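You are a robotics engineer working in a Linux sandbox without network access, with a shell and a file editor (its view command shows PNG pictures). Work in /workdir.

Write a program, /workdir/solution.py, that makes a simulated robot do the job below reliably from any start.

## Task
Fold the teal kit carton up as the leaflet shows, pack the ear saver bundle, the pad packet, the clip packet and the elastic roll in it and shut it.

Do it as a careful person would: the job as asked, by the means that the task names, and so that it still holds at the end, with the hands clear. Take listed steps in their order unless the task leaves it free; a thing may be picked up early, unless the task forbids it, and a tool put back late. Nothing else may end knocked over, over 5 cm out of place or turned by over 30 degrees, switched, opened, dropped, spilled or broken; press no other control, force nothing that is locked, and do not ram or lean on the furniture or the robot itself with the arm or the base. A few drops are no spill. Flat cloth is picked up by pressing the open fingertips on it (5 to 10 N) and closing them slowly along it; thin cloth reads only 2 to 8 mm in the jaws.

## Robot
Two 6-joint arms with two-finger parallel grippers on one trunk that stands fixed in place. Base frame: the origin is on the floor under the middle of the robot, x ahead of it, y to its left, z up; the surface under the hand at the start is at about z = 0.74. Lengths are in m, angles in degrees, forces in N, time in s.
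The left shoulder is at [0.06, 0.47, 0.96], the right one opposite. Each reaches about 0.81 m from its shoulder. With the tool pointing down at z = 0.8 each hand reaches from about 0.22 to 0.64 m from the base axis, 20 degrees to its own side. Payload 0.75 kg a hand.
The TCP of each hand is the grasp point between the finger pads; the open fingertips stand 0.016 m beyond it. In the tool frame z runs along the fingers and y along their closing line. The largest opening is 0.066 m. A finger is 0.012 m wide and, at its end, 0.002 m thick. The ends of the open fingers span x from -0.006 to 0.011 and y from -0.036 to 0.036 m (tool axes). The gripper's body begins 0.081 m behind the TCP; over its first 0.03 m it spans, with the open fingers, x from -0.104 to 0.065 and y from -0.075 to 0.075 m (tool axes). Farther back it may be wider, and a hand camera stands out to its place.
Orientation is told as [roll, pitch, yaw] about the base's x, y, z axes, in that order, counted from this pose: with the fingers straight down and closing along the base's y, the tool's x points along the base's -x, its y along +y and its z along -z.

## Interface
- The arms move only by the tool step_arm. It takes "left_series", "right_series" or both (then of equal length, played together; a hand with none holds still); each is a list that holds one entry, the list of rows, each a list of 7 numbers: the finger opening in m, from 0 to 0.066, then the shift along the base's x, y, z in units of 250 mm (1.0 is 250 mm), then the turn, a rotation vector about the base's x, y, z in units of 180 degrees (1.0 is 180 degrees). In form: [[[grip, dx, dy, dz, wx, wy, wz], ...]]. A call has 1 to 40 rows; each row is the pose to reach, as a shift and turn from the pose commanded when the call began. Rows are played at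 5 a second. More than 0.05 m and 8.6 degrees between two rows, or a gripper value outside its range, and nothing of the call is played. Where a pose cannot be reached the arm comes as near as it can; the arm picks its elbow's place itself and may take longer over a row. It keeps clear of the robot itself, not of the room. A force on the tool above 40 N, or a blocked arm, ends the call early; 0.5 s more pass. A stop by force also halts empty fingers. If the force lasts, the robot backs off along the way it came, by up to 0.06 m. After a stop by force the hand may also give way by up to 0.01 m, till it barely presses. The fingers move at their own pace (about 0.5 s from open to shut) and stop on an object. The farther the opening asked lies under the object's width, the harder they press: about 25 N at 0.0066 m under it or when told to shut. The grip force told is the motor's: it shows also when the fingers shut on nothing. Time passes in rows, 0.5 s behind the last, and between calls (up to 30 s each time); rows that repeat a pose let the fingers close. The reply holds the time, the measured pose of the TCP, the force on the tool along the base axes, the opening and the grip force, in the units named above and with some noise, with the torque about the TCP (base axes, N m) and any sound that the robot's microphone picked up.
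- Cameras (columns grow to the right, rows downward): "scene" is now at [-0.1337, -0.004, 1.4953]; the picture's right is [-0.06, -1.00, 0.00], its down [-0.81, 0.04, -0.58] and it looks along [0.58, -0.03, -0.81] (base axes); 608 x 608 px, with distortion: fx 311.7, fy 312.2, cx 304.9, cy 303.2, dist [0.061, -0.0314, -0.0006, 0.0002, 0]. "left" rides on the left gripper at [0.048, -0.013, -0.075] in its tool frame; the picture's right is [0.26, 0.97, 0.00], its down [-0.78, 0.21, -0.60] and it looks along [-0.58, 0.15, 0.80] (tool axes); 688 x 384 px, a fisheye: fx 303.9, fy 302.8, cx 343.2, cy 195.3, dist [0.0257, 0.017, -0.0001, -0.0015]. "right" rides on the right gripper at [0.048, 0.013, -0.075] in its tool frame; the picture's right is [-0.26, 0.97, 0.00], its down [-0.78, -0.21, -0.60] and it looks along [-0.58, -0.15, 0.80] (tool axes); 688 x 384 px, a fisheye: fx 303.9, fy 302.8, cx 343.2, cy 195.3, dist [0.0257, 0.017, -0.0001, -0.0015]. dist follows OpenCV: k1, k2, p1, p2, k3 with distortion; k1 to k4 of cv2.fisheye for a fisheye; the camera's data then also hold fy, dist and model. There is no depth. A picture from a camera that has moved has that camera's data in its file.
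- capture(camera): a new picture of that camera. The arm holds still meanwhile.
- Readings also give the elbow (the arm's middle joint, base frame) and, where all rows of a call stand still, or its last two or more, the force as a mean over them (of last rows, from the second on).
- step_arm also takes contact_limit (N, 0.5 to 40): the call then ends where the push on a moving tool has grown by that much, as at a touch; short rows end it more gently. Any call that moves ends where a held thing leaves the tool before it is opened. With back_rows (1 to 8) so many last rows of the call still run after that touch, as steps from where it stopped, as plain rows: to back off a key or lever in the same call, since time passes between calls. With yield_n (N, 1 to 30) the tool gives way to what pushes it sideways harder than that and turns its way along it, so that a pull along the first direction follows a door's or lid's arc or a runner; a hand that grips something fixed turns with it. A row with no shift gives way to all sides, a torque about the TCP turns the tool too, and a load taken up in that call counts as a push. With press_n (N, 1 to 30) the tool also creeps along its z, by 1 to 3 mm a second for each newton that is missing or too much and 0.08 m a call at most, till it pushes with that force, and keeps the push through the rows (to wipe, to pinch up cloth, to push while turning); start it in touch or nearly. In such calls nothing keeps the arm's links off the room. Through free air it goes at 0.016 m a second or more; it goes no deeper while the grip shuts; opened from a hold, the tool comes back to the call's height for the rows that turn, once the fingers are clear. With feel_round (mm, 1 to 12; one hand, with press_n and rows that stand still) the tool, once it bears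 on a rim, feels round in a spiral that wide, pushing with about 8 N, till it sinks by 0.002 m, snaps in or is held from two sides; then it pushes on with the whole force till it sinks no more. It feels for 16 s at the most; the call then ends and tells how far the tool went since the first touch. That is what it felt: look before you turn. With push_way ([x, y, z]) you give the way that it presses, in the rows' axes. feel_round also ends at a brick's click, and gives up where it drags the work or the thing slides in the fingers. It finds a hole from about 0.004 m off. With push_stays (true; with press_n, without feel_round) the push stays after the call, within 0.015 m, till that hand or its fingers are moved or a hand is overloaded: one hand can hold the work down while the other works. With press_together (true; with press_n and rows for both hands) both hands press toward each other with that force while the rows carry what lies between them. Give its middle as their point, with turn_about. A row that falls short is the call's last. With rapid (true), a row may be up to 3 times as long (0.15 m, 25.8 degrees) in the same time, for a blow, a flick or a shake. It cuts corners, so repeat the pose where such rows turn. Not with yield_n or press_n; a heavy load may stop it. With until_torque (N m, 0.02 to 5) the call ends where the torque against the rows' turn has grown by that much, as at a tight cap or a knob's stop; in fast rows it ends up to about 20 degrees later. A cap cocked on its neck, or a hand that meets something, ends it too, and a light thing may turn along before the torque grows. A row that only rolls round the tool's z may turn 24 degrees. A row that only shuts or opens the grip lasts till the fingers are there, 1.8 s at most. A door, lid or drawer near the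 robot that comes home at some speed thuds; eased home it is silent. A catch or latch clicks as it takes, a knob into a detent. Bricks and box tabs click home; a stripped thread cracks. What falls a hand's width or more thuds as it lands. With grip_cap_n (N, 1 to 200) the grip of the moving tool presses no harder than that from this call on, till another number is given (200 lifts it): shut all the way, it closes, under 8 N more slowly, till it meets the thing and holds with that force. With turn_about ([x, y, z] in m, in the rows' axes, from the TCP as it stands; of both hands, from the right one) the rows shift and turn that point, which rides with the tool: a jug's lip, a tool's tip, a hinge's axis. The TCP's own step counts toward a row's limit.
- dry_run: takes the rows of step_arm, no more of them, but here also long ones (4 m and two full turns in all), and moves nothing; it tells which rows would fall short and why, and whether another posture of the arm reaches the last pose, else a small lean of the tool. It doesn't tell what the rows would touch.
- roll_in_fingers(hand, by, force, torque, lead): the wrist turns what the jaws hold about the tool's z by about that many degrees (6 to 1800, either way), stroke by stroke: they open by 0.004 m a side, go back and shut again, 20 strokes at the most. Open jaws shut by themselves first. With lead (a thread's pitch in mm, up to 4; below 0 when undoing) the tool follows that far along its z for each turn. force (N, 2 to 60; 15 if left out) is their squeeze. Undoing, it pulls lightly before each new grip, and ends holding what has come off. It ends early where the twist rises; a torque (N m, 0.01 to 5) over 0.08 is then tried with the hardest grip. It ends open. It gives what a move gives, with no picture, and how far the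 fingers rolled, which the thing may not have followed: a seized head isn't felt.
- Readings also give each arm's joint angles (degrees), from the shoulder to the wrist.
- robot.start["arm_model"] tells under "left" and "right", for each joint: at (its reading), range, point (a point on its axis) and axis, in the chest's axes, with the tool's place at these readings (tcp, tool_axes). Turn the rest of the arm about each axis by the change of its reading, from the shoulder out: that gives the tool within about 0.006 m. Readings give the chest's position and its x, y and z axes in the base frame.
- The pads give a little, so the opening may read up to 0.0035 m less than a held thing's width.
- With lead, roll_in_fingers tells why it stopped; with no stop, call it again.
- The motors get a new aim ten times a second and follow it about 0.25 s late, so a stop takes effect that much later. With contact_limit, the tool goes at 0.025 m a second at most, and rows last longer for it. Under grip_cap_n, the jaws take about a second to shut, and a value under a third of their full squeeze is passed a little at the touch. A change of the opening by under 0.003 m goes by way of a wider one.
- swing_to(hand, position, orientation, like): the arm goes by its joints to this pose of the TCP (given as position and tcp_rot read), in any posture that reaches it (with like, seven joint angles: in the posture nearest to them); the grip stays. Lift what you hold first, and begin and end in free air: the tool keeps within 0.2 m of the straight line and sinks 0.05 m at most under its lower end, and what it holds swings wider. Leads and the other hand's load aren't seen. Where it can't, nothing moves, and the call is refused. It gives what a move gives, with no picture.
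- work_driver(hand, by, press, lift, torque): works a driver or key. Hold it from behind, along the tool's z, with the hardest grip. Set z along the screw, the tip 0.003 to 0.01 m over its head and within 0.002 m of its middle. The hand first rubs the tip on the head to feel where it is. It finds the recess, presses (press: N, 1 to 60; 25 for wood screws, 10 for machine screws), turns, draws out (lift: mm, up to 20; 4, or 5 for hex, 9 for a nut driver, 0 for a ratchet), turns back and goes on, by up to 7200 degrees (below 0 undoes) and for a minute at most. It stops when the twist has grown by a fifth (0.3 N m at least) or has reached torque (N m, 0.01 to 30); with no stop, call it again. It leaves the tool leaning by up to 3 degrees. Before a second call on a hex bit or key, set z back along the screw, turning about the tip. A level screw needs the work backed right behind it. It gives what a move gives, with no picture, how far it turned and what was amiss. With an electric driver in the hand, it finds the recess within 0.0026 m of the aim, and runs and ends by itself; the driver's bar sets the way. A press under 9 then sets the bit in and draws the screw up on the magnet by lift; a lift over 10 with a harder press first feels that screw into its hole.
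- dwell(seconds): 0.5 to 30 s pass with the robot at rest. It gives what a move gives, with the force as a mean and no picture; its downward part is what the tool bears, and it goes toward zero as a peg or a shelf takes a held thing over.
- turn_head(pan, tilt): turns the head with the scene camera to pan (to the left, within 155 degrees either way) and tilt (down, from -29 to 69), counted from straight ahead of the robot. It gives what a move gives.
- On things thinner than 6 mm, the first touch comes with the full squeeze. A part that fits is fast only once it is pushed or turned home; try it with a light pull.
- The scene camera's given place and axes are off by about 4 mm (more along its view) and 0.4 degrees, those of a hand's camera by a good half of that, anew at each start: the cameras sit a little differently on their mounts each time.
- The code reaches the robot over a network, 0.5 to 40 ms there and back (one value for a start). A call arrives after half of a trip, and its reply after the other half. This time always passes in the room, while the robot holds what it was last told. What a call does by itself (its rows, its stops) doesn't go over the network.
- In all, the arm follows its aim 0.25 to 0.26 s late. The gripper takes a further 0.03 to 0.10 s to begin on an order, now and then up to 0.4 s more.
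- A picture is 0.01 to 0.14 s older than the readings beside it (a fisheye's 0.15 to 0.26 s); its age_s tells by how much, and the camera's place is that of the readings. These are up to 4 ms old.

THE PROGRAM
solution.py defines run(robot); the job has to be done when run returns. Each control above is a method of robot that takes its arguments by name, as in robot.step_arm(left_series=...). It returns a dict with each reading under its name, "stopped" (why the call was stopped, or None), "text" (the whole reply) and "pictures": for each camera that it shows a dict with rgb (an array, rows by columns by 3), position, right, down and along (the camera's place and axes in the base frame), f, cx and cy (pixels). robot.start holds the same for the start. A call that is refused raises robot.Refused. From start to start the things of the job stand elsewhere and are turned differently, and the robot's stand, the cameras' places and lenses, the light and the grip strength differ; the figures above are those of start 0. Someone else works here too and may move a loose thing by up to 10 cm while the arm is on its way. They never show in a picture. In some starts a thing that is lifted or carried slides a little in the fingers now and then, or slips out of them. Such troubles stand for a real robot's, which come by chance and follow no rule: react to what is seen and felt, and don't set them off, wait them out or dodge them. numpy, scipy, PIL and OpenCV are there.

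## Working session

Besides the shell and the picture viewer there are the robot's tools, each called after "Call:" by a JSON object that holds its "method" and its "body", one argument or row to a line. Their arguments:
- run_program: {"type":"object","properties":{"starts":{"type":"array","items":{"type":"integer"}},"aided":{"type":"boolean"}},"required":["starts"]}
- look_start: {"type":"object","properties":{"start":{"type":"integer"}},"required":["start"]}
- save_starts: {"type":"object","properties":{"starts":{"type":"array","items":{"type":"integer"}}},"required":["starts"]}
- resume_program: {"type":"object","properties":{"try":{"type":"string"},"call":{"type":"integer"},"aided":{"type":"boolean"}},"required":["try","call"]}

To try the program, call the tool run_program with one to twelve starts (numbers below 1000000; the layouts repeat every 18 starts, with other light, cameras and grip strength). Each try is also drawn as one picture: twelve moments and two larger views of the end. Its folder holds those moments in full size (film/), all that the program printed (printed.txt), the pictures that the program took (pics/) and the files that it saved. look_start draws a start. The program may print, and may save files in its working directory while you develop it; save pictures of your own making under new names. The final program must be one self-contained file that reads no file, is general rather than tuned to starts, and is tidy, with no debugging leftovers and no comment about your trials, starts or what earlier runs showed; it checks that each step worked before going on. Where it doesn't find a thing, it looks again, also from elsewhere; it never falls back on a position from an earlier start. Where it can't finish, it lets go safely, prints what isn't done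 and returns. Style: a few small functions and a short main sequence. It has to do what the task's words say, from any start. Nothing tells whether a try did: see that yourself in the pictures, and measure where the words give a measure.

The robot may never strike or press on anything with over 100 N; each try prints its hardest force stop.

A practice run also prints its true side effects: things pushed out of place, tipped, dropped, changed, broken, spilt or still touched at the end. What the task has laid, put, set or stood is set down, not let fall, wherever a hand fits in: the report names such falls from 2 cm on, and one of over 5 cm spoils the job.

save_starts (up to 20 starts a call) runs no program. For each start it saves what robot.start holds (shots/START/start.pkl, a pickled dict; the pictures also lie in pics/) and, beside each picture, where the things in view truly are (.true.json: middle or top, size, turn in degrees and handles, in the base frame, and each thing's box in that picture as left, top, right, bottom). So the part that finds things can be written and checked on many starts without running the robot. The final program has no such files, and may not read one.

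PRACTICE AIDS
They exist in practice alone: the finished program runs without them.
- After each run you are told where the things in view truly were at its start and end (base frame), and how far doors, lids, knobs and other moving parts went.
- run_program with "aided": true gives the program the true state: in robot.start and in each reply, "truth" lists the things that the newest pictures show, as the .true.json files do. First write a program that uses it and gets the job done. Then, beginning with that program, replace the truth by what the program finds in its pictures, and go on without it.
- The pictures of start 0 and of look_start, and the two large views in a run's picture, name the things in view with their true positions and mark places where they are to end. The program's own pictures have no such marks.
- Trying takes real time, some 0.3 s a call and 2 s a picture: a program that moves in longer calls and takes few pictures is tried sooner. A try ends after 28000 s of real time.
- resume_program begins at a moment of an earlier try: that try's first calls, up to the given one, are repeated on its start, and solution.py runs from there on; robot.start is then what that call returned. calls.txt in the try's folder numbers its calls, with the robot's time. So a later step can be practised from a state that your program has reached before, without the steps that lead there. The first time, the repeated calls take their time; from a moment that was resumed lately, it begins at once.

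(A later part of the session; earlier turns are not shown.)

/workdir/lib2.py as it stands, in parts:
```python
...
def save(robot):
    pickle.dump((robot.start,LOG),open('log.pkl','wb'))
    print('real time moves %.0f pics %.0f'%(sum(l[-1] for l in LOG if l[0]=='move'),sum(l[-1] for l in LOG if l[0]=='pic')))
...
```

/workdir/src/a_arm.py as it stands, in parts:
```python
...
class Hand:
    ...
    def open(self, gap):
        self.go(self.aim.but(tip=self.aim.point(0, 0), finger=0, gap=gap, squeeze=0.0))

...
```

```bash
cd /workdir && cat src/a_arm.py
```

```text
"""Folds the teal kit carton as its leaflet shows, packs the four parts of the kit in it and shuts it."""
import re

import cv2
import numpy as np
from scipy import ndimage
from scipy.optimize import least_squares
from scipy.spatial import cKDTree
from scipy.spatial.transform import Rotation

X, Y, UP = np.eye(3)
TABLE = 0.74


class Failed(Exception):
    """A step could not be done."""


# ---------------------------------------------------------------- geometry

def unit(v):
    return np.asarray(v, float) / np.linalg.norm(v)


def turn(axis, degrees):
    return Rotation.from_rotvec(np.radians(degrees) * np.asarray(axis, float)).as_matrix()


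def toward(a, b, degrees):
    """Direction a, turned by so many degrees toward the direction b that is square to it."""
    return a * np.cos(np.radians(degrees)) + b * np.sin(np.radians(degrees))


def tool(along, closing):
    """Tool axes with the fingers pointing along one direction and closing along another."""
    z = unit(along)
    y = unit(closing - z * (closing @ z))
    return np.stack([np.cross(y, z), y, z], 1)


def leaning(heading, lean):
    """Tool axes with the fingers pointing down and, by lean degrees, toward a level heading."""
    return tool(toward(-UP, heading, lean), np.cross(UP, heading))


# ---------------------------------------------------------------- arms

DOWN = np.diag([-1.0, 1.0, -1.0])
SHOULDER = {'left': np.array([0.06, 0.47, 0.96]), 'right': np.array([0.06, -0.47, 0.96])}
UPPER_ARM, FOREARM, WRIST_TO_TCP, TCP_TO_TIP, ELBOW_BEND = 0.30585, 0.3, 0.1998, 0.016, 11.227
FLANGE = turn(Y, -90) @ DOWN
JOINT_STIFFNESS = np.array([145, 265, 227, 100, 100, 10.4])


def links(side, q):
    """For joint angles q: the TCP, the tool axes, and each joint's axis and place."""
    waist = turn(UP, q[0])
    forearm = waist @ turn(Y, q[1] + q[2] - 90)
    rolled = forearm @ turn(X, q[3])
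    axes = rolled @ turn(Y, q[4]) @ turn(X, q[5]) @ FLANGE
    elbow = SHOULDER[side] + toward(UP, waist[:, 0], q[1] + ELBOW_BEND) * UPPER_ARM
    wrist = elbow + forearm[:, 0] * FOREARM
    hinges = np.array([UP, waist[:, 1], waist[:, 1], forearm[:, 0], rolled[:, 1], axes[:, 2]])
    return wrist + axes[:, 2] * WRIST_TO_TCP, axes, hinges, np.array([SHOULDER[side]] * 2 + [elbow] + [wrist] * 3)


def forward(side, q):
    return links(side, q)[:2]


def inverse(side, tcp, axes):
    wrist = tcp - axes[:, 2] * WRIST_TO_TCP - SHOULDER[side]
    out = np.hypot(*wrist[:2])
    far = min(np.linalg.norm(wrist), UPPER_ARM + FOREARM - 1e-4)
    waist = np.degrees(np.arctan2(wrist[1], wrist[0]))
    rise = np.arccos((UPPER_ARM ** 2 + far ** 2 - FOREARM ** 2) / (2 * UPPER_ARM * far))
    inner = np.arccos((UPPER_ARM ** 2 + FOREARM ** 2 - far ** 2) / (2 * UPPER_ARM * FOREARM))
    shoulder = np.degrees(np.arctan2(out, wrist[2]) - rise) - ELBOW_BEND
    elbow = 180 - np.degrees(inner) + ELBOW_BEND
    m = (turn(UP, waist) @ turn(Y, shoulder + elbow - 90)).T @ axes @ FLANGE.T
    hand = np.arctan2(m[1, 0], -m[2, 0]), np.arccos(np.clip(m[0, 0], -1, 1)), np.arctan2(m[0, 1], m[0, 2])
    return np.array([waist, shoulder, elbow, *np.degrees(hand)])


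def lag(side, q, motion=0.0, push=np.zeros(3)):
    """Degrees by which the soft joints stay off their command, from weight, friction and a push at the tips."""
    tcp, axes, hinges, places = links(side, q)
    upper, fore = np.sin(np.radians(q[1] + ELBOW_BEND)), np.sin(np.radians(q[1] + q[2]))
    hand = hinges @ np.cross(UP, axes[:, 2])
    sag = np.array([0, 1.03 * upper + 0.78 * fore, 0.38 * fore, 0, 0, 0]) + hand * [0, 0.12, 0.21, 0.19, 0.13, 0]
    friction = np.array([0.16, 0.57 + 0.42 * sag[1], 0.4 + 0.09 * sag[2], 0.14, 0.23, 0.19])
    torque = np.cross(hinges, tcp + axes[:, 2] * TCP_TO_TIP - places) @ push
    return sag - motion * friction - np.degrees(torque / JOINT_STIFFNESS)


def within_a_row(start, goal):
    """The pose nearest to goal that one row may reach from start."""
    shift, spin = goal[0] - start[0], Rotation.from_matrix(goal[1] @ start[1].T).as_rotvec()
    return (start[0] + shift / max(1, np.linalg.norm(shift) / 0.048),
            Rotation.from_rotvec(spin / max(1, np.linalg.norm(spin) / 0.14)).as_matrix() @ start[1])


class Aim:
    """Where a fingertip is to be: finger -1 or 1, or 0 for the middle between them.

    The jaws are expected to stand at gap and are told to go to gap less squeeze.
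    """

    def __init__(self, tip, axes, gap=0.0, finger=0, push=np.zeros(3), squeeze=0.0):
        self.tip, self.axes, self.gap = np.asarray(tip, float), axes, gap
        self.finger, self.push, self.squeeze = finger, push, squeeze

    def but(self, **changes):
        return Aim(**{**vars(self), **changes})

    def moved(self, shift):
        return self.but(tip=self.tip + shift, push=np.zeros(3))

    def point(self, finger, gap):
        return self.tip + self.axes[:, 1] * (finger * gap - self.finger * self.gap) / 2

    def joints(self, side):
        return inverse(side, self.point(0, 0) - self.axes[:, 2] * TCP_TO_TIP, self.axes)

    def steps_to(self, goal, step, swing):
        start = self.point(goal.finger, goal.gap)
        spin = Rotation.from_matrix(goal.axes @ self.axes.T).as_rotvec()
        count = 1 + int(max(np.linalg.norm(goal.tip - start) / step, np.degrees(np.linalg.norm(spin)) / swing,
                            np.linalg.norm(goal.push - self.push) / 5))
        return [goal.but(tip=start + (goal.tip - start) * f, push=self.push + (goal.push - self.push) * f,
                         axes=Rotation.from_rotvec(spin * f).as_matrix() @ self.axes)
                for f in np.arange(1, count + 1) / count]


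class Hand:
    """One arm, moved by the true place of its fingertips."""

    def __init__(self, robot, side):
        self.robot, self.side, self.reply = robot, side, robot.start
        self.offsets = np.zeros(6)
        self.aim = self.here().but(gap=np.clip(self.width, 0, 0.066))
        self.command = self.other = None

    @property
    def width(self):
        return self.reply[self.side + '_width']

    def read_joints(self):
        axes = Rotation.from_euler('xyz', self.reply[self.side + '_tcp_rot'], degrees=True).as_matrix() @ DOWN
        return inverse(self.side, np.array(self.reply[self.side + '_position']), axes)

    def here(self):
        tcp, axes = forward(self.side, self.read_joints() + self.offsets)
        return Aim(tcp + axes[:, 2] * TCP_TO_TIP, axes, self.width)

    def swing(self, aim):
        """Goes to the aim by the joints, which also makes the arm's commanded pose known."""
        q = aim.joints(self.side)
        tcp, axes = forward(self.side, q - self.offsets - lag(self.side, q))
        angles = Rotation.from_matrix(axes @ DOWN).as_euler('xyz', degrees=True)
        self.reply = self.robot.swing_to(hand=self.side, position=tcp.tolist(), orientation=angles.tolist())
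        self.command = tcp, axes
        self.aim = self.aim.but(tip=aim.point(0, 0), axes=aim.axes, finger=0, push=np.zeros(3))

    def play(self, aims, **options):
        """Plays one row for each aim and returns how many of them were reached."""
        joints = np.array([aim.joints(self.side) for aim in [self.aim] + aims])
        motion = np.clip(np.diff(joints, axis=0) / 0.03, -1, 1)
        arrived = np.flatnonzero(~motion[1:].any(1)) + 1
        motion[arrived] = motion[arrived - 1]
        poses = [forward(self.side, q - self.offsets - lag(self.side, q, m, aim.push))
                 for q, m, aim in zip(joints[1:], motion, aims)]
        rows, (origin, axes) = [], self.command
        for aim, pose in zip(aims, poses):
            self.command = place, turned = within_a_row(self.command, pose)
            rows.append([float(np.clip(aim.gap - aim.squeeze, 0, 0.066)), *((place - origin) / 0.25).tolist(),
                         *(Rotation.from_matrix(turned @ axes.T).as_rotvec() / np.pi).tolist()])
        self.reply = self.robot.step_arm(**{self.side + '_series': [rows]}, **options)
        stop = self.reply['stopped']
        short = any('out of reach' in key and f'{len(rows)} (' in text for key, text in self.reply.items())
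        if any('out of reach' in k for k in self.reply): say('SHORT', len(rows), [v for k, v in self.reply.items() if 'out of reach' in k])  # DEBUG
        if not stop and not short:
            self.aim = aims[-1]
            return len(aims)
        say('STOP', len(rows), stop and stop[:80])  # DEBUG
        row = re.search(r'row (\d+)', stop or '')
        done = int(row[1]) - 1 if row else len(aims) - 1
        self.aim = aims[done]
        self.swing(self.here())
        if stop:
            self.other.resume()
        return done

    def resume(self):
        """Takes up the aim again, which a stop of either arm cancels."""
        aim = self.aim
        self.swing(self.here())
        self.go(aim)

    def go(self, *goals, step=0.025, swing=7, wait=0, cap=None):
        """Moves through the goals, waits so many rows at the last, and carries on after a jolt has stopped it."""
        aims = []
        for start, goal in zip((self.aim,) + goals, goals):
            aims += start.steps_to(goal, step, swing)
        aims += aims[-1:] * (2 + wait)
        stops = 0
        while aims:
            done = self.play(aims[:40], **({'grip_cap_n': cap} if cap else {}))
            stopped, aims = done < len(aims[:40]), aims[done:]
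            if stopped:
                stops += 1
                if stops > 2:
                    raise Failed(f'the {self.side} arm is blocked')
                aims = self.aim.steps_to(aims[0], step, swing) + aims[1:]

    def rise(self, height=0.08):
        self.go(self.aim.moved(UP * height))

    def shut(self, force=27):
        self.go(self.aim.but(tip=self.aim.point(0, 0), finger=0, gap=0.0), wait=3, cap=force)
        return self.width

    def open(self, gap):
        self.go(self.aim.but(tip=self.aim.point(0, 0), finger=0, gap=gap, squeeze=0.0))

    def press(self, point, axes, force=22):
        """Sets the shut fingers on a point and leaves them pressing down there."""
        aim = Aim(point, axes)
        self.go(aim.moved(UP * 0.08), aim.moved(UP * 0.006))
        self.go(aim.but(push=-UP * force), step=0.003)
```

```bash
cd /workdir && cat src/d_fold.py src/x_debug.py m2.py
```

```text
# ---------------------------------------------------------------- folding

SIDE, END, WALL, CARD = 0.0965, 0.1016, 0.0533, 0.003


class Fork:
    """The open hand astride a flat panel: one fingertip pins the card inside the crease, the other works the edge."""

    def __init__(self, hand, carton, crease, out, width):
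        self.hand, self.local, self.width = hand, (crease, out), width
        self.out, self.sign = carton.axes @ out, out[0] - out[1]
        self.span = (width + 0.067) / 2
        self.pin = carton.at(*crease, CARD) - self.out * (self.span - width)
        self.level = 0.0

    def aim(self, roll, gap, force, squeeze=0.0, draw=0):
        axes = tool(toward(-UP, self.out, roll), toward(self.out, UP, roll) * self.sign)
        return Aim(self.pin.copy(), axes, gap, -self.sign, -UP * force - self.out * draw, squeeze)

    def height(self, finger):
        return self.hand.here().point(finger * self.sign, self.span)[2]

    def follow(self):
        self.pin += self.out * ((self.hand.here().point(-self.sign, self.hand.width) - self.pin) @ self.out)

    def feel(self):
        """Touches the card with one fingertip and the table with the other to learn where both bear."""
        hand, aim = self.hand, self.aim
        hand.go(aim(0, 0.066, 0).moved(UP * 0.075), aim(0, 0.066, 0).moved(UP * 0.008))
        hand.go(aim(0, 0.066, 13), step=0.002)
        self.pin[2] = self.height(-1)
        hand.go(aim(-5.5, 0.066, 13).but(tip=self.pin + UP * 0.003), swing=3)
        table = self.height(1)
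        level = np.degrees((table - self.pin[2]) / self.span)
        hand.go(aim(level + 1, 0.066, 15))
        self.level = level + 0.4 - np.degrees((self.height(1) - table) / self.span)
        say('table %.4f card %.4f level %.1f' % (table, self.pin[2], self.level))  # DEBUG

    def nip(self):
        gap = min(self.span, self.hand.width - 0.006)
        self.hand.go(self.aim(self.level, gap, 15, gap), wait=4, cap=10)
        self.follow()
        rep(self.hand, 'nip')  # DEBUG
        return self.hand.width

    def rock(self, drag):
        """Nips the edge and rocks it up over the pinning finger; tells whether it stayed in the nip.

        Dragging the card meanwhile adds the table's friction to the nip.
        """
        hand, aim, gap = self.hand, self.aim, self.nip()
        stages = []
        for roll in (0, 0, 0, 2, 4.5, 7, 10, 13, 16, 20, 25, 31, 37, 43, 48):
            self.pin -= self.out * drag / 15
            stages.append(aim(self.level + roll, gap, 23, 0.008 if roll < 16 else 0.014, 7 * bool(drag)))
        hand.go(*stages, cap=14, wait=1)
        held, wide = hand.width > gap - 0.013, min(0.066, gap + 0.009)
        rep(hand, 'top %d' % held)  # DEBUG
        self.follow()
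        hand.go(aim(20, gap, 14, 0.003), *[aim(12, wide, 12)] * 2, aim(self.level, wide, 15), cap=10)
        return held

    def fold(self):
        """Closes the jaws on the panel while rocking it well past upright, and ends holding it upright."""
        hand, aim, gap = self.hand, self.aim, self.nip()
        gaps = np.linspace(gap - 0.008, 0.006, 5)
        hand.go(aim(25, gap, 18, 0.006), *[aim(min(46, 32 + 7 * i), g, 15, 0.004) for i, g in enumerate(gaps)],
                aim(46, CARD, 12, CARD), wait=3, cap=27)
        rep(hand, 'face')  # DEBUG
        self.follow()
        hand.go(aim(0, CARD, 4, CARD))

    def carry(self, place):
        crease, out = self.local
        self.out = place.axes @ out
        self.pin = place.at(*crease, self.pin[2] - TABLE) - self.out * CARD / 2
        self.hand.go(self.aim(0, CARD, 2, CARD), step=0.012, swing=3)
        rep(self.hand, 'carried')  # DEBUG

    def crease(self):
        """Steps back from the folded panel and presses it nearly flat, so that it springs back to upright."""
        hand, aim = self.hand, self.aim
        opening = [aim(0, gap, 4) for gap in (0.012, 0.022, 0.032)] + [aim(0, 0.036, 0).moved(UP * 0.008)]
        self.pin -= self.out * (self.width - 0.012)
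        hand.go(*opening, aim(0, 0.066, 0).moved(UP * 0.008))
        hand.go(aim(0, 0.066, 15), step=0.003)
        rep(hand, 'pinned')  # DEBUG
        stages = [aim(roll, gap / 1000, 15) for roll, gap in
                  [(0, 60), (3, 54), (10, 50), (22, 47), (34, 43), (44, 39), (44, 33), (44, 27), (44, 21), (44, 16)]]
        hand.go(*stages, aim(44, 0.011, 15, 0.011), wait=22, cap=27)
        rep(hand, 'over')  # DEBUG
        hand.go(*stages[::-1], stages[0].moved(UP * 0.003), stages[0].moved(UP * 0.07))
        rep(hand, 'rest')  # DEBUG


def stand_up(fork, place):
    fork.feel()
    if not any(fork.rock(0.028) for _ in range(3)) or not any(fork.rock(0) for _ in range(3)):
        raise Failed('a panel would not come up')
    fork.fold()
    fork.carry(place)
    fork.crease()


def fold_ear(hand, carton, side, end, top=140):
    """Sweeps an ear well past square with one finger, low down so that its side wall does not tip."""
    inward, ahead = -carton.axes[:, 0] * side, carton.axes[:, 1] * end
    axes = leaning(-ahead, 35)
    hinge = carton.at(0.098 * side, 0.1033 * end, 0.02)

    def arc(angles):
        return [Aim(hinge + toward(ahead, inward, a) * np.interp(a, [-75, 0], [0.035, 0.043]), axes, 0.066,
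                    -np.sign(axes[:, 1] @ inward)) for a in angles]

    sweep, back = arc(np.linspace(-75, top, 15)), arc(np.linspace(top - 15, 55, 5))
    hand.go(sweep[0].moved(UP * 0.055), *sweep, wait=4)
    rep(hand, 'ear over')  # DEBUG
    hand.go(*back, back[-1].moved(UP * 0.055))
    rep(hand, 'ear rest')  # DEBUG


def astride_front(carton, ahead, height, lean, gap, pitch=15, down=0, squeeze=0):
    """The left hand across the front wall, with its inner fingertip so many mm outside the crease and over the table."""
    out = -carton.axes[:, 1]
    axes = tool(toward(-UP, -out, lean), toward(out, -UP, lean)) @ turn(Y, -pitch)
    return Aim(carton.at(0.01, -END - ahead / 1000, height / 1000), axes, gap / 1000, -1, -UP * down, squeeze / 1000)


def front_grip(carton, down=3):
    return astride_front(carton, -8, 8, 0, 10, down=down, squeeze=10)

import pickle, time
OFF={'left':[0.84,-0.27,0.21,-1.79,1.38,1.02],'right':[1.4,0.0,0.1,-2.74,-0.84,0.5]}
LOG=[]; SEEN={}; LAST={}
OUT=open('out.txt','w') if __name__!='dry' else None
def say(*a): print(*a,file=OUT,flush=True)
class Spy:
    def __init__(s,robot): s.r=robot; s.start=robot.start; s.Refused=robot.Refused; LAST['r']=robot.start
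    def __getattr__(s,n):
        def f(**k):
            r=getattr(s.r,n)(**k); LOG.append((n,k,r))
            if n!='capture': LAST['r']=r
            for key in r:
                if n!='capture' and not key.startswith(('left','right','chest','head','clock','text','truth','pictures','stop')): say('   SOUND',len(LOG),key,r[key])
            return r
        return f
def truth(): return {t['name'].replace('teal kit carton','').strip():t for t in LAST['r'].get('truth',[])}
def angs():
    T=truth(); s=''
    for n,t in T.items():
        if 'now' in t and abs(t['now']-SEEN.get(n,0))>1.4: SEEN[n]=t['now']; s+=''.join(w[0] for w in n.split())+'=%.0f '%t['now']
    c='C%d,%d,%d/%d/%d'%(*np.round(np.array(T['']['centre'])*1000),T['']['yaw']%360,T['']['tilt']) if '' in T else ''
    if c!=SEEN.get('C'): SEEN['C']=c; s+=c
    return s
def rep(h,tag=''):
    a=h.aim; e=(h.here().point(a.finger,a.gap)-a.tip)*1000
    say(len(LOG),tag,h.side[0],'e%.0f,%.0f,%.0f'%tuple(e+.001),'F%.0f,%.0f,%.0f'%tuple(h.reply[h.side+'_contact_force']),'g%.1f/%.0f'%(h.width*1000,h.reply[h.side+'_grip_force']),angs())
class Pose:
    def __init__(s,x,y,yaw): s.origin=np.array([x,y,TABLE]); s.axes=turn(UP,yaw)
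    def at(s,*p): return s.origin+s.axes@p
def true_carton():
    t=truth()['']; return Pose(*t['centre'][:2],t['yaw'])
def look(robot,*cams):
    for c in cams: robot.capture(camera=c)
    robot.dwell(seconds=0.5); return true_carton()
def hands(robot):
    H=[Hand(robot,s) for s in('left','right')]
    for h in H: h.offsets=np.array(OFF[h.side]); h.aim=h.here().but(gap=h.aim.gap); h.swing(h.here())
    H[0].other,H[1].other=H[1],H[0]
    return H
def run(robot):
    try: main(Spy(robot))
    except Failed as e: say('FAILED',e)
    finally: pickle.dump((robot.start,LOG),open('log.pkl','wb'))
def main(robot):
    left,right=hands(robot); left.aim=left.aim.but(squeeze=0.02); right.rise(0.07)
    left.go(front_grip(Pose(0.375,-0.02,180)),step=0.015); left.open(0.03); left.rise(); c=look(robot,'right')
    stand_up(Fork(right,c,(-0.092,0.235),-X,0.0448),Pose(0.41,-0.01,180)); c=look(robot,'right')
    stand_up(Fork(right,c,(0.092,0.235),X,0.0448),Pose(0.39,-0.06,180)); c=look(robot,'right')
    stand_up(Fork(right,c,(0,0.3478),Y,0.0435),Pose(0.385,-0.05,180)); c=look(robot,'scene')
```

```bash
cd /workdir && cat old/d_fold_v1.py m1.py m3.py dry.py lg.py lj.py
```

```text
# ---------------------------------------------------------------- folding

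SIDE, END, WALL, CARD = 0.0965, 0.1016, 0.0533, 0.003


def rock_wall_up(hand, carton, side, along, reach):
    """Levers a flat side wall up until its edge stands at most reach outside its crease.

    One fingertip presses into the crease while the other nips the wall's edge and is rocked up over it;
    each rock leaves the card a little higher and so gives the next a better hold.
    """
    out, crease = carton.axes[:, 0] * side, carton.at(SIDE * side, along, CARD)

    def fork(roll, gap, force, squeeze=0.0):
        return Aim(crease, tool(toward(-UP, out, roll), toward(out, UP, roll) * side), gap, -side, -UP * force, squeeze)

    def height(finger):
        return hand.here().point(finger, 0.059)[2]

    crease = crease - out * 0.006
    hand.go(fork(-7, 0.065, 0).moved(UP * 0.075), fork(-7, 0.065, 0).moved(UP * 0.011))
    hand.go(fork(-7, 0.065, 10), step=0.002)
    table = height(side)
    hand.go(fork(1, 0.065, 20), swing=3)
    crease[2] = height(-side)
    level = np.degrees((table + 0.0002 - crease[2]) / 0.059)
    hand.go(fork(level + 1, 0.065, 20))
    level += 1 - np.degrees((height(side) - table - 0.0002) / 0.059)
    say('table %.4f card %.4f level %.1f' % (table, crease[2], level))  # DEBUG
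    gap = 0.059
    for top in [level + 12.5] + [47] * 7:
        hand.go(fork(level, gap, 20, 0.066), cap=10, wait=2)
        gap = hand.width
        rep(hand, 'pinch %.1f' % ((height(side) - table) * 1000))  # DEBUG
        crease = crease + out * ((hand.here().point(-side, gap) - crease) @ out)
        if gap < reach:
            return fork(0, CARD, 3, CARD)
        wide = min(0.066, gap + 0.008)
        hand.go(fork(top, gap, 18, 0.006), wait=2, cap=12, swing=5)
        rep(hand, 'top')  # DEBUG
        hand.go(fork(top / 4, gap, 14, 0.006), *[fork(top / 4, wide, 14)] * 2, fork(level, wide, 20))
    raise Failed('a side wall would not come up')


def wall_grip(carton, side, along, gap=0.0):
    return Aim(carton.at(SIDE * side, along, 0.007), tool(-UP, carton.axes[:, 0]), gap)


def let_go_of_wall(hand, side):
    """Opens outward, so that the wall can spring back without pushing the carton off."""
    hand.go(hand.aim.but(tip=hand.aim.point(-side, 0.016), finger=-side, gap=0.056, squeeze=0.0))
    hand.rise(0.07)


def crease_side(hand, carton, side, top=162):
    """Folds a raised side wall nearly flat, so that it springs back to upright."""
    out, hinge = carton.axes[:, 0] * side, carton.at(SIDE * side, 0.06, CARD / 2)
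    axes = leaning(-carton.axes[:, 1], 28)

    def arc(angles, force=0):
        return [Aim(hinge + toward(out, UP, a) * 0.044 + toward(-UP, out, a) * 0.0035 + UP * 0.002, axes,
                    push=toward(UP, -out, a) * force) for a in angles]

    beside = Aim(hinge + out * 0.06 + UP * 0.028, axes)
    hand.go(beside.moved(UP * 0.045), beside, *arc(np.linspace(45, top - 25, 7)), *arc(np.linspace(top - 20, top, 5), 8))
    hand.go(*arc([top], 20), wait=20)
    rep(hand, 'side over')  # DEBUG
    back = arc(np.linspace(top - 12, 84, 7))
    hand.go(*back, back[-1].moved(UP * 0.03))
    rep(hand, 'side rest')  # DEBUG


def fold_ear(hand, carton, side, end, top=140):
    """Sweeps an ear well past square with one finger, low down so that its side wall does not tip."""
    inward, ahead = -carton.axes[:, 0] * side, carton.axes[:, 1] * end
    axes = leaning(-ahead, 35)
    hinge = carton.at(0.098 * side, 0.1033 * end, 0.02)

    def arc(angles):
        return [Aim(hinge + toward(ahead, inward, a) * np.interp(a, [-75, 0], [0.035, 0.043]), axes, 0.066,
                    -np.sign(axes[:, 1] @ inward)) for a in angles]

    sweep, back = arc(np.linspace(-75, top, 15)), arc(np.linspace(top - 15, 55, 5))
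    hand.go(sweep[0].moved(UP * 0.055), *sweep, wait=4)
    rep(hand, 'ear over')  # DEBUG
    hand.go(*back, back[-1].moved(UP * 0.055))
    rep(hand, 'ear rest')  # DEBUG


def roll_front_wall(left, right, carton):
    out, crease = -carton.axes[:, 1], carton.at(0.01, -END, 0)

    def at(ahead, height, lean, gap, pitch=0):
        axes = tool(toward(-UP, -out, lean), toward(out, -UP, lean)) @ turn(Y, -pitch)
        return Aim(crease + (out * ahead + UP * height) / 1000, axes, gap / 1000, -1)

    grip = wall_grip(carton, 1, -0.04, 0.04).moved(UP * 0.005)
    right.go(grip.moved(UP * 0.06), grip)
    right.shut()
    right.go(right.aim.moved(UP * 0.028), step=0.007)
    left.go(at(130, 80, 45, 0), at(130, 9, 45, 0), at(100, 9, 45, 0))
    rep(left, 'under')  # DEBUG
    right.go(grip.but(gap=0.0).moved(UP * 0.003), step=0.007)
    right.open(0.04)
    right.rise(0.06)
    right.press(carton.at(0, 0.04, CARD), tool(toward(-UP, out, 28), UP), 25)
    rep(right, 'hold')  # DEBUG
    for ks in ([(96, 30, 45, 0), (85, 48, 45, 0)], [(60, 55, 45, 0)], [(32, 70, 45, 20), (8, 78, 45, 40)], [(-10, 75, 45, 40), (-28, 66, 42, 40, 5)], [(-36, 54, 25, 42, 10)], [(-35, 40, 8, 38, 15)], [(-25, 31, 0, 27, 15)], [(-15, 29, 0, 17, 15)], [(-8, 29, 0, 10, 15)]):
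        left.go(*[at(*k) for k in ks], step=0.008, swing=4)
        rep(left, str(ks[-1][:2]))
        if ks[-1][0] in (-28, -25): left.robot.capture(camera='right')
    left.shut()
    rep(left, 'pinch'); left.robot.capture(camera='right')
    left.open(0.04)
    left.rise()
    rep(left, 'free')

def main(robot):
    left,right=hands(robot)
    left.swing(Aim([0.3,0.2,0.9],leaning(-Y,20))); right.swing(Aim([0.3,-0.2,0.9],leaning(Y,0)))
    c=look(robot,'scene','right')
    for side,y in ((1,0.0),(-1,0.06)):
        grip=rock_wall_up(right,c,side,y,0.041); right.go(grip,wait=4,cap=27); rep(right,'face grip')
        right.go(wall_grip(Pose(0.365,-0.13,180),side,y).moved(-UP*0.003),step=0.012,swing=3); right.open(0.04); right.rise(0.07); rep(right,'moved')
        c=true_carton()
    right.go(Aim(c.at(0,0.08,0.1),leaning(Y,25)))
    c=look(robot,'scene'); left.press(c.at(0,-0.055,0.005),leaning(c.axes[:,1],27)); rep(left,'hold')
    for side in (-1,1): crease_side(right,c,side)
    for side in (1,-1): fold_ear(right,c,side,1)
    left.rise(); c=look(robot,'left'); left.go(left.aim.moved(Y*0.08)); right.press(c.at(0,0.04,0.005),leaning(-c.axes[:,1],28))
    for side in (-1,1): fold_ear(left,c,side,-1)
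    right.rise(); left.go(Aim([0.33,0.15,0.86],leaning(-Y,35))); c=look(robot,'scene','right')
    roll_front_wall(left,right,c); look(robot,'scene','right','left'); rep(left)
def by_front(x,y,yaw):
    p=np.array([x,y,0])+turn(UP,yaw)[:,1]*END; return Pose(p[0],p[1],yaw)
def main(robot):
    left,right=hands(robot)
    left.aim=left.aim.but(squeeze=0.02); right.rise(0.07)
    for side,x in((-1,0.345),(1,0.415)):
        left.go(front_grip(by_front(x,0.07,180)),step=0.015); rep(left,'turned')
        c=look(robot,'right')
        f=Fork(right,c.at(0.092*side,0.25,CARD),side*c.axes[:,0],0.0448,side); stand_up(f); f.crease()
    left.go(front_grip(by_front(0.39,0.07,180)),step=0.015); c=look(robot,'scene')
    f=Fork(right,c.at(0,0.3478,CARD),c.axes[:,1],0.0435,-1); stand_up(f); f.crease()
"""python3 dry.py x y yaw [-v]: plays solution.py's main on ideal arms and reports limits and clearances per step"""
import sys,numpy as np
from scipy.spatial import cKDTree
G={'__name__':'dry'}; exec(compile(open('solution.py').read(),'solution.py','exec'),G); globals().update({k:v for k,v in G.items() if k!='__name__'})
def box(x,y,z,s=0.012): return np.array(np.meshgrid(*[np.linspace(a,b,int(abs(b-a)/s)+2) for a,b in(x,y,z)])).reshape(3,-1).T
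BODY=np.vstack([box((-.025,.025),(-.075,.075),(-.081,-.111)),box((-.104,0),(-.03,.03),(-.081,-.14)),box((0,.065),(-.03,.03),(-.07,-.11)),box((-.06,.025),(-.035,.035),(-.11,-.22))])-[0,0,0.016]
def fingers(g):
    return np.array([[sx*(0.006+0.35*min(u,0.06)),sy*(g/2+t*(0.002+0.3*u)),-u] for u in np.arange(0,0.1,0.006) for sx in(-1,0,1) for sy in(-1,1) for t in(0,1)])
def cloud(a): p=a.point(0,0); return p+fingers(a.gap)@a.axes.T,p+BODY@a.axes.T
x,y,yaw=map(float,sys.argv[1:4]); HS={}; ACC=[]; T=[0]
class FR:
    start={'left_position':[.3,.3,.97],'right_position':[.3,-.3,.97],**{h+k:v for h in SHOULDER for k,v in(('_tcp_rot',[0,0,0]),('_width',.003))}}
    def __getattr__(s,n): return lambda **k:s.start
class TT(dict):
    def __missing__(s,k): return {'now':45}
CUR=[x,y,yaw]; G['truth']=lambda:TT({'':dict(centre=[CUR[0],CUR[1],.741],yaw=CUR[2],tilt=0)})
p0=Pose.__init__
def pinit(s,*a): CUR[:]=a; p0(s,*a)
Pose.__init__=pinit
def play(s,aims,**k):
    HS[s.side]=s; T[0]+=len(aims)*.2+.5
    for a in aims:
        s.aim=a; c={h:cloud(HS[h].aim) for h in HS}; hh=cKDTree(np.vstack(c['left'])).query(np.vstack(c['right']))[0].min() if len(c)>1 else 1
        q=a.joints(s.side); A=np.vstack(c[s.side]); lo=A[(A[:,2]<0.84)&(A[:,2]>0.775)]
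        ACC.append((s.side,[q[1],-q[2],abs(q[3]),q[4],-q[4],abs(q[5]),-(c[s.side][1][:,2].min()-.74)*1e3,-(lo[:,0].min() if len(lo) else .999)*1e3,(A[:,0]-0.5*(A[:,2]-.74)).max()*1e3,-hh*1e3]))
    return len(aims)
def rep(h=None,tag=''):
    for h in SHOULDER:
        a=[v for k,v in ACC if k==h]
        if a:
            m=np.max(a,0); bad=m>[66,-30,170,122,-15,172,-8,-185,545,-12]
            if bad.any() or '-v' in sys.argv: print('%3.0fs %-12s %s '%(T[0],tag,h[0])+' '.join('%s%s=%.0f'%('!'*int(b),n,abs(v) if i!=6 else -v) for i,(n,v,b) in enumerate(zip('sh el fr wp wpmin roll z xmin xmax hh'.split(),m,bad))))
    ACC.clear()
Hand.play=play; Hand.swing=lambda s,a:play(s,[a]); here0=Hand.here; Hand.here=lambda s:s.aim.but(tip=s.aim.point(0,0),finger=0) if hasattr(s,'aim') else here0(s); Hand.width=property(lambda s:max(0.003,s.aim.gap-0.006) if hasattr(s,'aim') else 0)
G['rep']=rep; G['say']=lambda*a:0; G['main'](FR()); rep(0,'end'); print('time',round(T[0]))
import pickle,sys,glob
d=sorted(glob.glob('runs/*'))[-1] if len(sys.argv)<2 or sys.argv[1]=='-' else glob.glob('runs/'+sys.argv[1]+'*')[0]
a,b=(int(sys.argv[2]),int(sys.argv[3])) if len(sys.argv)>3 else (1,999)
s,L=pickle.load(open(d+'/log.pkl','rb'))
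for i,(n,k,r) in enumerate(L,1):
    if n!='capture' and a<=i<=b:
        print(i,n,r['clock'],{a:r[a] for a in r if not a.startswith(('left','right','chest','head','clock','text','truth','pictures','stop'))},' '.join('%s=%.1f'%(''.join(w[0] for w in t['name'].split()[3:]),t['now']) for t in sorted(r.get('truth',[]),key=lambda t:t['name']) if 'now' in t))
import pickle,sys,glob,numpy as np
d=sorted(glob.glob('runs/*'))[-1] if sys.argv[1]=='-' else glob.glob('runs/'+sys.argv[1]+'*')[0]
a,b=int(sys.argv[2]),int(sys.argv[3]); h=sys.argv[4]
s,L=pickle.load(open(d+'/log.pkl','rb'))
for i,(n,k,r) in enumerate(L,1):
    if n!='capture' and a<=i<=b:
        print(i,n[:5],[x[0] for x in k if 'series' in x] or k.get('hand',' ')[0],r['clock'],*[' '.join('%g'%v for v in np.atleast_1d(r[h+x]))+' |' for x in('_joint angles','_position','_contact_force','_moment','_width')],(r['stopped'] or '')[11:90])
```

```bash
cd /workdir && ls runs/045_start7 runs/045_start7/pics runs/045_start7/film && cat runs/045_start7/out.txt | tail -40
```

```text
runs/045_start7:
calls.txt
film
film.png
log.pkl
out.txt
pics
printed.txt
solution.py

runs/045_start7/film:
00_345s.png
01_364s.png
02_383s.png
03_405s.png
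04_428s.png
05_453s.png
06_453s.png
07_479s.png
08_506s.png
09_535s.png
10_554s.png
11_555s.png

runs/045_start7/pics:
221_right.json
221_right.png
251_right.json
251_right.png
282_right.json
282_right.png
311_scene.json
311_scene.png
13 nip r e-0,-2,-0 F6,2,10 g59.3/9 wt=86 iw=93 fw=90 lfe=90 lbe=60 rs=90 ls=90 C372,-21,742/179/0
14 top 0 r e-6,-3,-4 F10,1,16 g42.2/0 C346,-19,742/177/0
16 nip r e-3,-1,0 F-1,-2,12 g51.4/9 C343,-19,742/177/0
17 top 1 r e-4,-3,-1 F12,-1,19 g42.0/14 llw=47 C310,-19,742/176/0
19 nip r e-6,-1,0 F0,1,14 g41.3/4 llw=20 C309,-20,742/177/0
20 top 1 r e-2,-0,1 F3,-1,20 g37.9/12 llw=68 
22 nip r e-5,-1,-0 F4,3,16 g38.4/8 llw=25 C308,-22,742/177/0
STOP 15 stopped in row 10 (right hand): the force on the tool passed its limit at 40 N (
27 face r e1,-1,2 F4,-3,13 g0.0/21 llw=16 C305,-22,742/176/0
29 carried r e-1,0,2 F1,1,3 g0.0/21 C353,-46,742/193/0
31 pinned r e-2,-2,0 F3,2,14 g65.3/0 llw=26 rbe=69 C380,-61,742/199/0
32 over r e-1,-3,-3 F7,0,6 g0.0/21 C380,-62,742/199/0
33 rest r e-0,1,-0 F2,1,-2 g60.0/0 C374,-61,742/198/0
table 0.7407 card 0.7426 level -2.7
40 nip r e-1,-1,1 F-1,0,11 g50.2/8 C373,-61,742/198/0
41 top 1 r e1,2,-1 F-20,-6,20 g42.0/13 rlw=48 C405,-50,742/198/0
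STOP 12 stopped in row 2 (right hand): the force on the tool passed its limit at 40 N (t
47 nip r e1,1,1 F1,1,10 g39.6/8 rlw=18 C406,-53,742/197/0
48 top 1 r e2,1,2 F-8,-4,23 g38.9/13 rlw=66 
50 nip r e1,0,0 F-3,-1,10 g35.3/8 rlw=31 C404,-54,742/197/0
STOP 17 stopped in row 2 (right hand): the held thing left the tool; the commanded pose 
55 face r e-1,-1,2 F-6,-2,14 g2.4/14 rlw=129 C400,-55,742/197/0
57 carried r e2,-0,2 F-5,-5,2 g2.4/14 rlw=88 C389,-58,742/180/0
59 pinned r e-2,-1,0 F-4,-1,16 g65.3/0 rlw=70 C388,-59,742/180/0
60 over r e-7,0,2 F-8,-2,19 g8.9/15 rlw=159 llw=36 C388,-58,742/180/0
61 rest r e-1,-1,-1 F-4,-3,-4 g60.2/0 rlw=93 C396,-57,741/180/0
table 0.7404 card 0.7425 level -2.4
68 nip r e-3,-0,0 F2,-0,16 g55.0/9 C395,-57,742/180/0
69 top 0 r e2,1,-2 F2,-7,18 g41.8/3 lf=48 C399,-21,742/180/0
71 nip r e-1,3,0 F4,6,14 g41.5/4 lf=19 C396,-26,742/180/0
72 top 1 r e2,-1,2 F-6,-13,23 g38.4/12 lf=68 C399,0,742/180/0
74 nip r e-1,3,0 F1,3,10 g38.2/8 lf=24 C397,-1,742/180/0
75 top 1 r e-0,1,1 F-11,-8,25 g36.5/11 lf=73 C397,-1,741/180/0
77 nip r e-2,3,0 F1,5,11 g30.7/5 lf=41 C397,-3,742/180/0
STOP 17 stopped in row 2 (right hand): the held thing left the tool; the commanded pose 
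82 face r e-0,-6,2 F0,-3,15 g2.9/4 lf=130 C401,-12,742/180/0
84 carried r e0,1,0 F-1,1,0 g2.9/4 lf=88 C393,-50,742/179/0
86 pinned r e-3,-1,0 F2,0,16 g65.5/0 lf=70 C393,-49,742/179/0
87 over r e-1,-7,2 F-6,-7,18 g8.9/16 lf=157 C394,-51,742/179/0
88 rest r e-0,0,-0 F-5,-0,-3 g60.0/0 lf=91 C395,-43,742/179/0
```

View /workdir/start0/pics/000_scene.png

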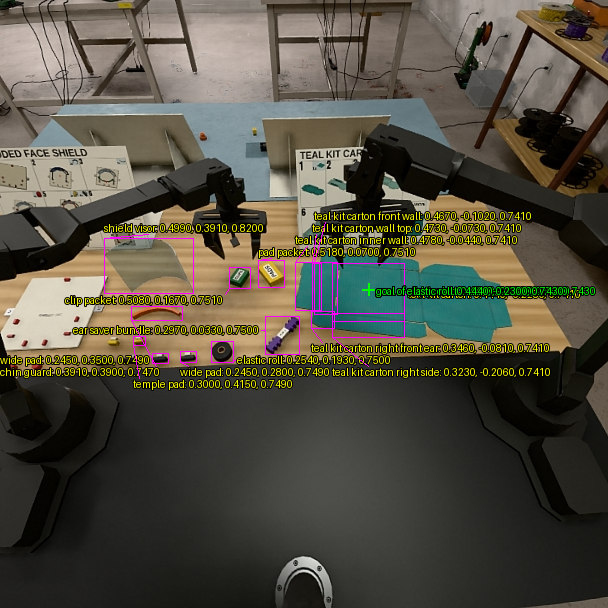

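```bash
cd /workdir && python3 -c "
from PIL import Image
a=Image.open('runs/045_start7/pics/311_scene.png').crop((200,170,520,400)).resize((960,690),Image.LANCZOS); a.save('pics/t.png')"; cat cam.py vis0.py mont.py; head -c 1500 runs/045_start7/printed.txt
```

```text
import numpy as np,cv2,json
def load(path):
    p=json.load(open(path.replace('.png','.json')))
    for k in ['position','right','down','along','dist']: p[k]=np.array(p[k],float)
    p['rgb']=cv2.imread(path)[:,:,::-1].copy()
    return p
def project(p,X):
    X=np.asarray(X,float); d=X-p['position']
    x,y,z=d@p['right'],d@p['down'],d@p['along']
    k=p['dist']
    if p['model']=='fisheye':
        r=np.hypot(x,y)+1e-12; t=np.arctan2(r,z)
        td=t*(1+k[0]*t**2+k[1]*t**4+k[2]*t**6+k[3]*t**8)
        u,v=x/r*td,y/r*td
    else:
        a,b=x/z,y/z; r2=a*a+b*b; s=1+k[0]*r2+k[1]*r2**2+k[4]*r2**3
        u=a*s+2*k[2]*a*b+k[3]*(r2+2*a*a); v=b*s+k[2]*(r2+2*b*b)+2*k[3]*a*b
    return np.stack([p['cx']+p['f']*u,p['cy']+p['fy']*v],-1)
def rectify(p,o,ex,ey,xr,yr,res):
    xs=np.arange(*xr,res); ys=np.arange(*yr,res)
    X=np.array(o)+xs[None,:,None]*np.array(ex)+ys[:,None,None]*np.array(ey)
    uv=project(p,X).astype(np.float32)
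    return cv2.remap(p['rgb'],uv[...,0],uv[...,1],cv2.INTER_CUBIC)
from lib1 import *
from cam import project
import cv2
from scipy import ndimage as ndi
from scipy.spatial import cKDTree
from scipy.optimize import least_squares
HALF=np.array([(36,-213),(38,-216),(69,-216),(71,-213),(91,-213),(94.2,-155),(96.7,-155),(96.7,-100),(100.6,-100),(100.6,-157.6),(138,-157.6),(148,-138),(148,-98.2),(149.8,-98.2),(149.8,98.2),(148,98.2),(148,138),(138,157.6),(100.6,157.6),(100.6,100),(96.6,100),(96.6,154.5),(92.8,154.5),(92.8,160.5),(103.7,164.2),(116,175),(126.5,190),(136.8,210.5),(136.8,322.5),(95,339),(91,346),(87,347.8),(75,391.3)])/1000
def outline(H=HALF): return np.vstack([H,H[::-1]*[-1,1]])
def samples(P,step=0.002):
    X=[];N=[];I=[]
    for i,(a,b) in enumerate(zip(P,np.roll(P,-1,0))):
        n=max(1,int(np.linalg.norm(b-a)/step)); t=(np.arange(n)+.5)/n; d=unit(b-a)
        X+=list(a+t[:,None]*(b-a)); N+=[[d[1],-d[0]]]*n; I+=[(i,x) for x in t]
    return np.array(X),np.array(N),np.array(I)
def edges(pic):
    im=cv2.GaussianBlur(pic['rgb'].astype(np.float32),(0,0),0.7)
    t=(im[...,1]+im[...,2])/2-im[...,0]; s=im.sum(2)
    m=(t/(s+30)>0.09)&(t>12)
    gx,gy=[ndi.gaussian_filter(t,1.2,order=o) for o in ((0,1),(1,0))]
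    v,u=np.nonzero(m&~ndi.binary_erosion(m,border_value=1))
    n=-np.stack([gx[v,u],gy[v,u]],1); n/=np.linalg.norm(n,axis=1,keepdims=True)+1e-9
    k=np.arange(-4,4.01,0.5); P=np.stack([u,v],1)[:,None]+k[None,:,None]*n[:,None]
    pr=ndi.map_coordinates(t,[P[...,1],P[...,0]],order=1); br=ndi.map_coordinates(im[...,0],[P[:,-1,1],P[:,-1,0]],order=1)
    hi,lo=pr[:,:3].mean(1),pr[:,-3:].mean(1)
    ok=(hi>20)&(lo<-15)&(br>60)
    d=np.clip((pr-lo[:,None])/(hi-lo+1e-6)[:,None],0,1).sum(1)*0.5-4.25
    return (np.stack([u,v],1)+n*d[:,None])[ok],n[ok]
def moved(pic,x):
    R=Rot.from_rotvec(x[3:]).as_matrix()
    return dict(pic,position=pic['position']+x[:3],**{k:R@pic[k] for k in('right','down','along')})
def fitcam(pic,o,C,H=HALF,x=None,zs=(0.0,0.003),scales=(30,20,12,8,5,3,2,1.5,1,1)):
    E,En=edges(pic); X,N,I=samples(outline(H)); x=np.zeros(6) if x is None else x
    Nw=N@C[:,:2].T; Xw=o+X@C[:,:2].T
    face=((pic['position']-Xw)*Nw).sum(1)>0; Xw[:,2]+=np.where(face,*zs)
    Tw=np.cross(UP,Nw)
    for sc in scales:
        p=moved(pic,x); uv=project(p,Xw); t=project(p,Xw+Tw*1e-4)-uv; n=np.stack([-t[:,1],t[:,0]],1); n/=np.linalg.norm(n,axis=1,keepdims=True)
        d,j=cKDTree(np.c_[uv,n*(8+2*sc)]).query(np.c_[E,En*(8+2*sc)]); ok=d<3*sc+5; j=j[ok]
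        f=lambda x:((project(moved(pic,x),Xw[j])-E[ok])*n[j]).sum(1)
        x=least_squares(lambda x:np.r_[f(x),x[:3]/0.01*sc,x[3:]/0.1*sc],x,loss='cauchy',f_scale=sc*0.6,x_scale=[1,1,1,5,5,5],max_nfev=6).x
    r=f(x); fitcam.last=(Xw[j],E[ok],n[j])
    px=((project(moved(pic,x),Xw[j]+Nw[j]*1e-3)-project(moved(pic,x),Xw[j]))*n[j]).sum(1)
    return x,r,I[j],px,face[j],len(E)
def overlay(pic,o,C,H=HALF):
    X,N,I=samples(outline(H)); uv=project(pic,o+X@C[:,:2].T+[0,0,0.003]); im=pic['rgb'][:,:,::-1].copy()
    for u,v in uv:
        if 0<=u<im.shape[1]-1 and 0<=v<im.shape[0]-1: im[int(v+.5),int(u+.5)]=(0,0,255)
    return im
import cv2,numpy as np,glob,sys
def mont(files,out='pics/a.png',cols=2,gain=1.0,scale=1.0,gamma=0.7):
    ims=[]
    for f in files:
        im=cv2.imread(f)
        if im.shape[0]==384: im=im[::-1,::-1].copy()
        im=(np.clip(im/255.*gain,0,1)**gamma*255).astype('uint8')
        if scale!=1: im=cv2.resize(im,None,fx=scale,fy=scale,interpolation=cv2.INTER_AREA if scale<1 else cv2.INTER_CUBIC)
        cv2.putText(im,f.split('/')[-1][:-4],(5,15),0,0.5,(0,0,255),1)
        ims.append(im)
    H=max(i.shape[0] for i in ims); W=max(i.shape[1] for i in ims)
    ims=[cv2.copyMakeBorder(i,0,H-i.shape[0],0,W-i.shape[1],0) for i in ims]
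    while len(ims)%cols: ims.append(ims[0]*0)
    cv2.imwrite(out,np.vstack([np.hstack(ims[i:i+cols]) for i in range(0,len(ims),cols)]))
```

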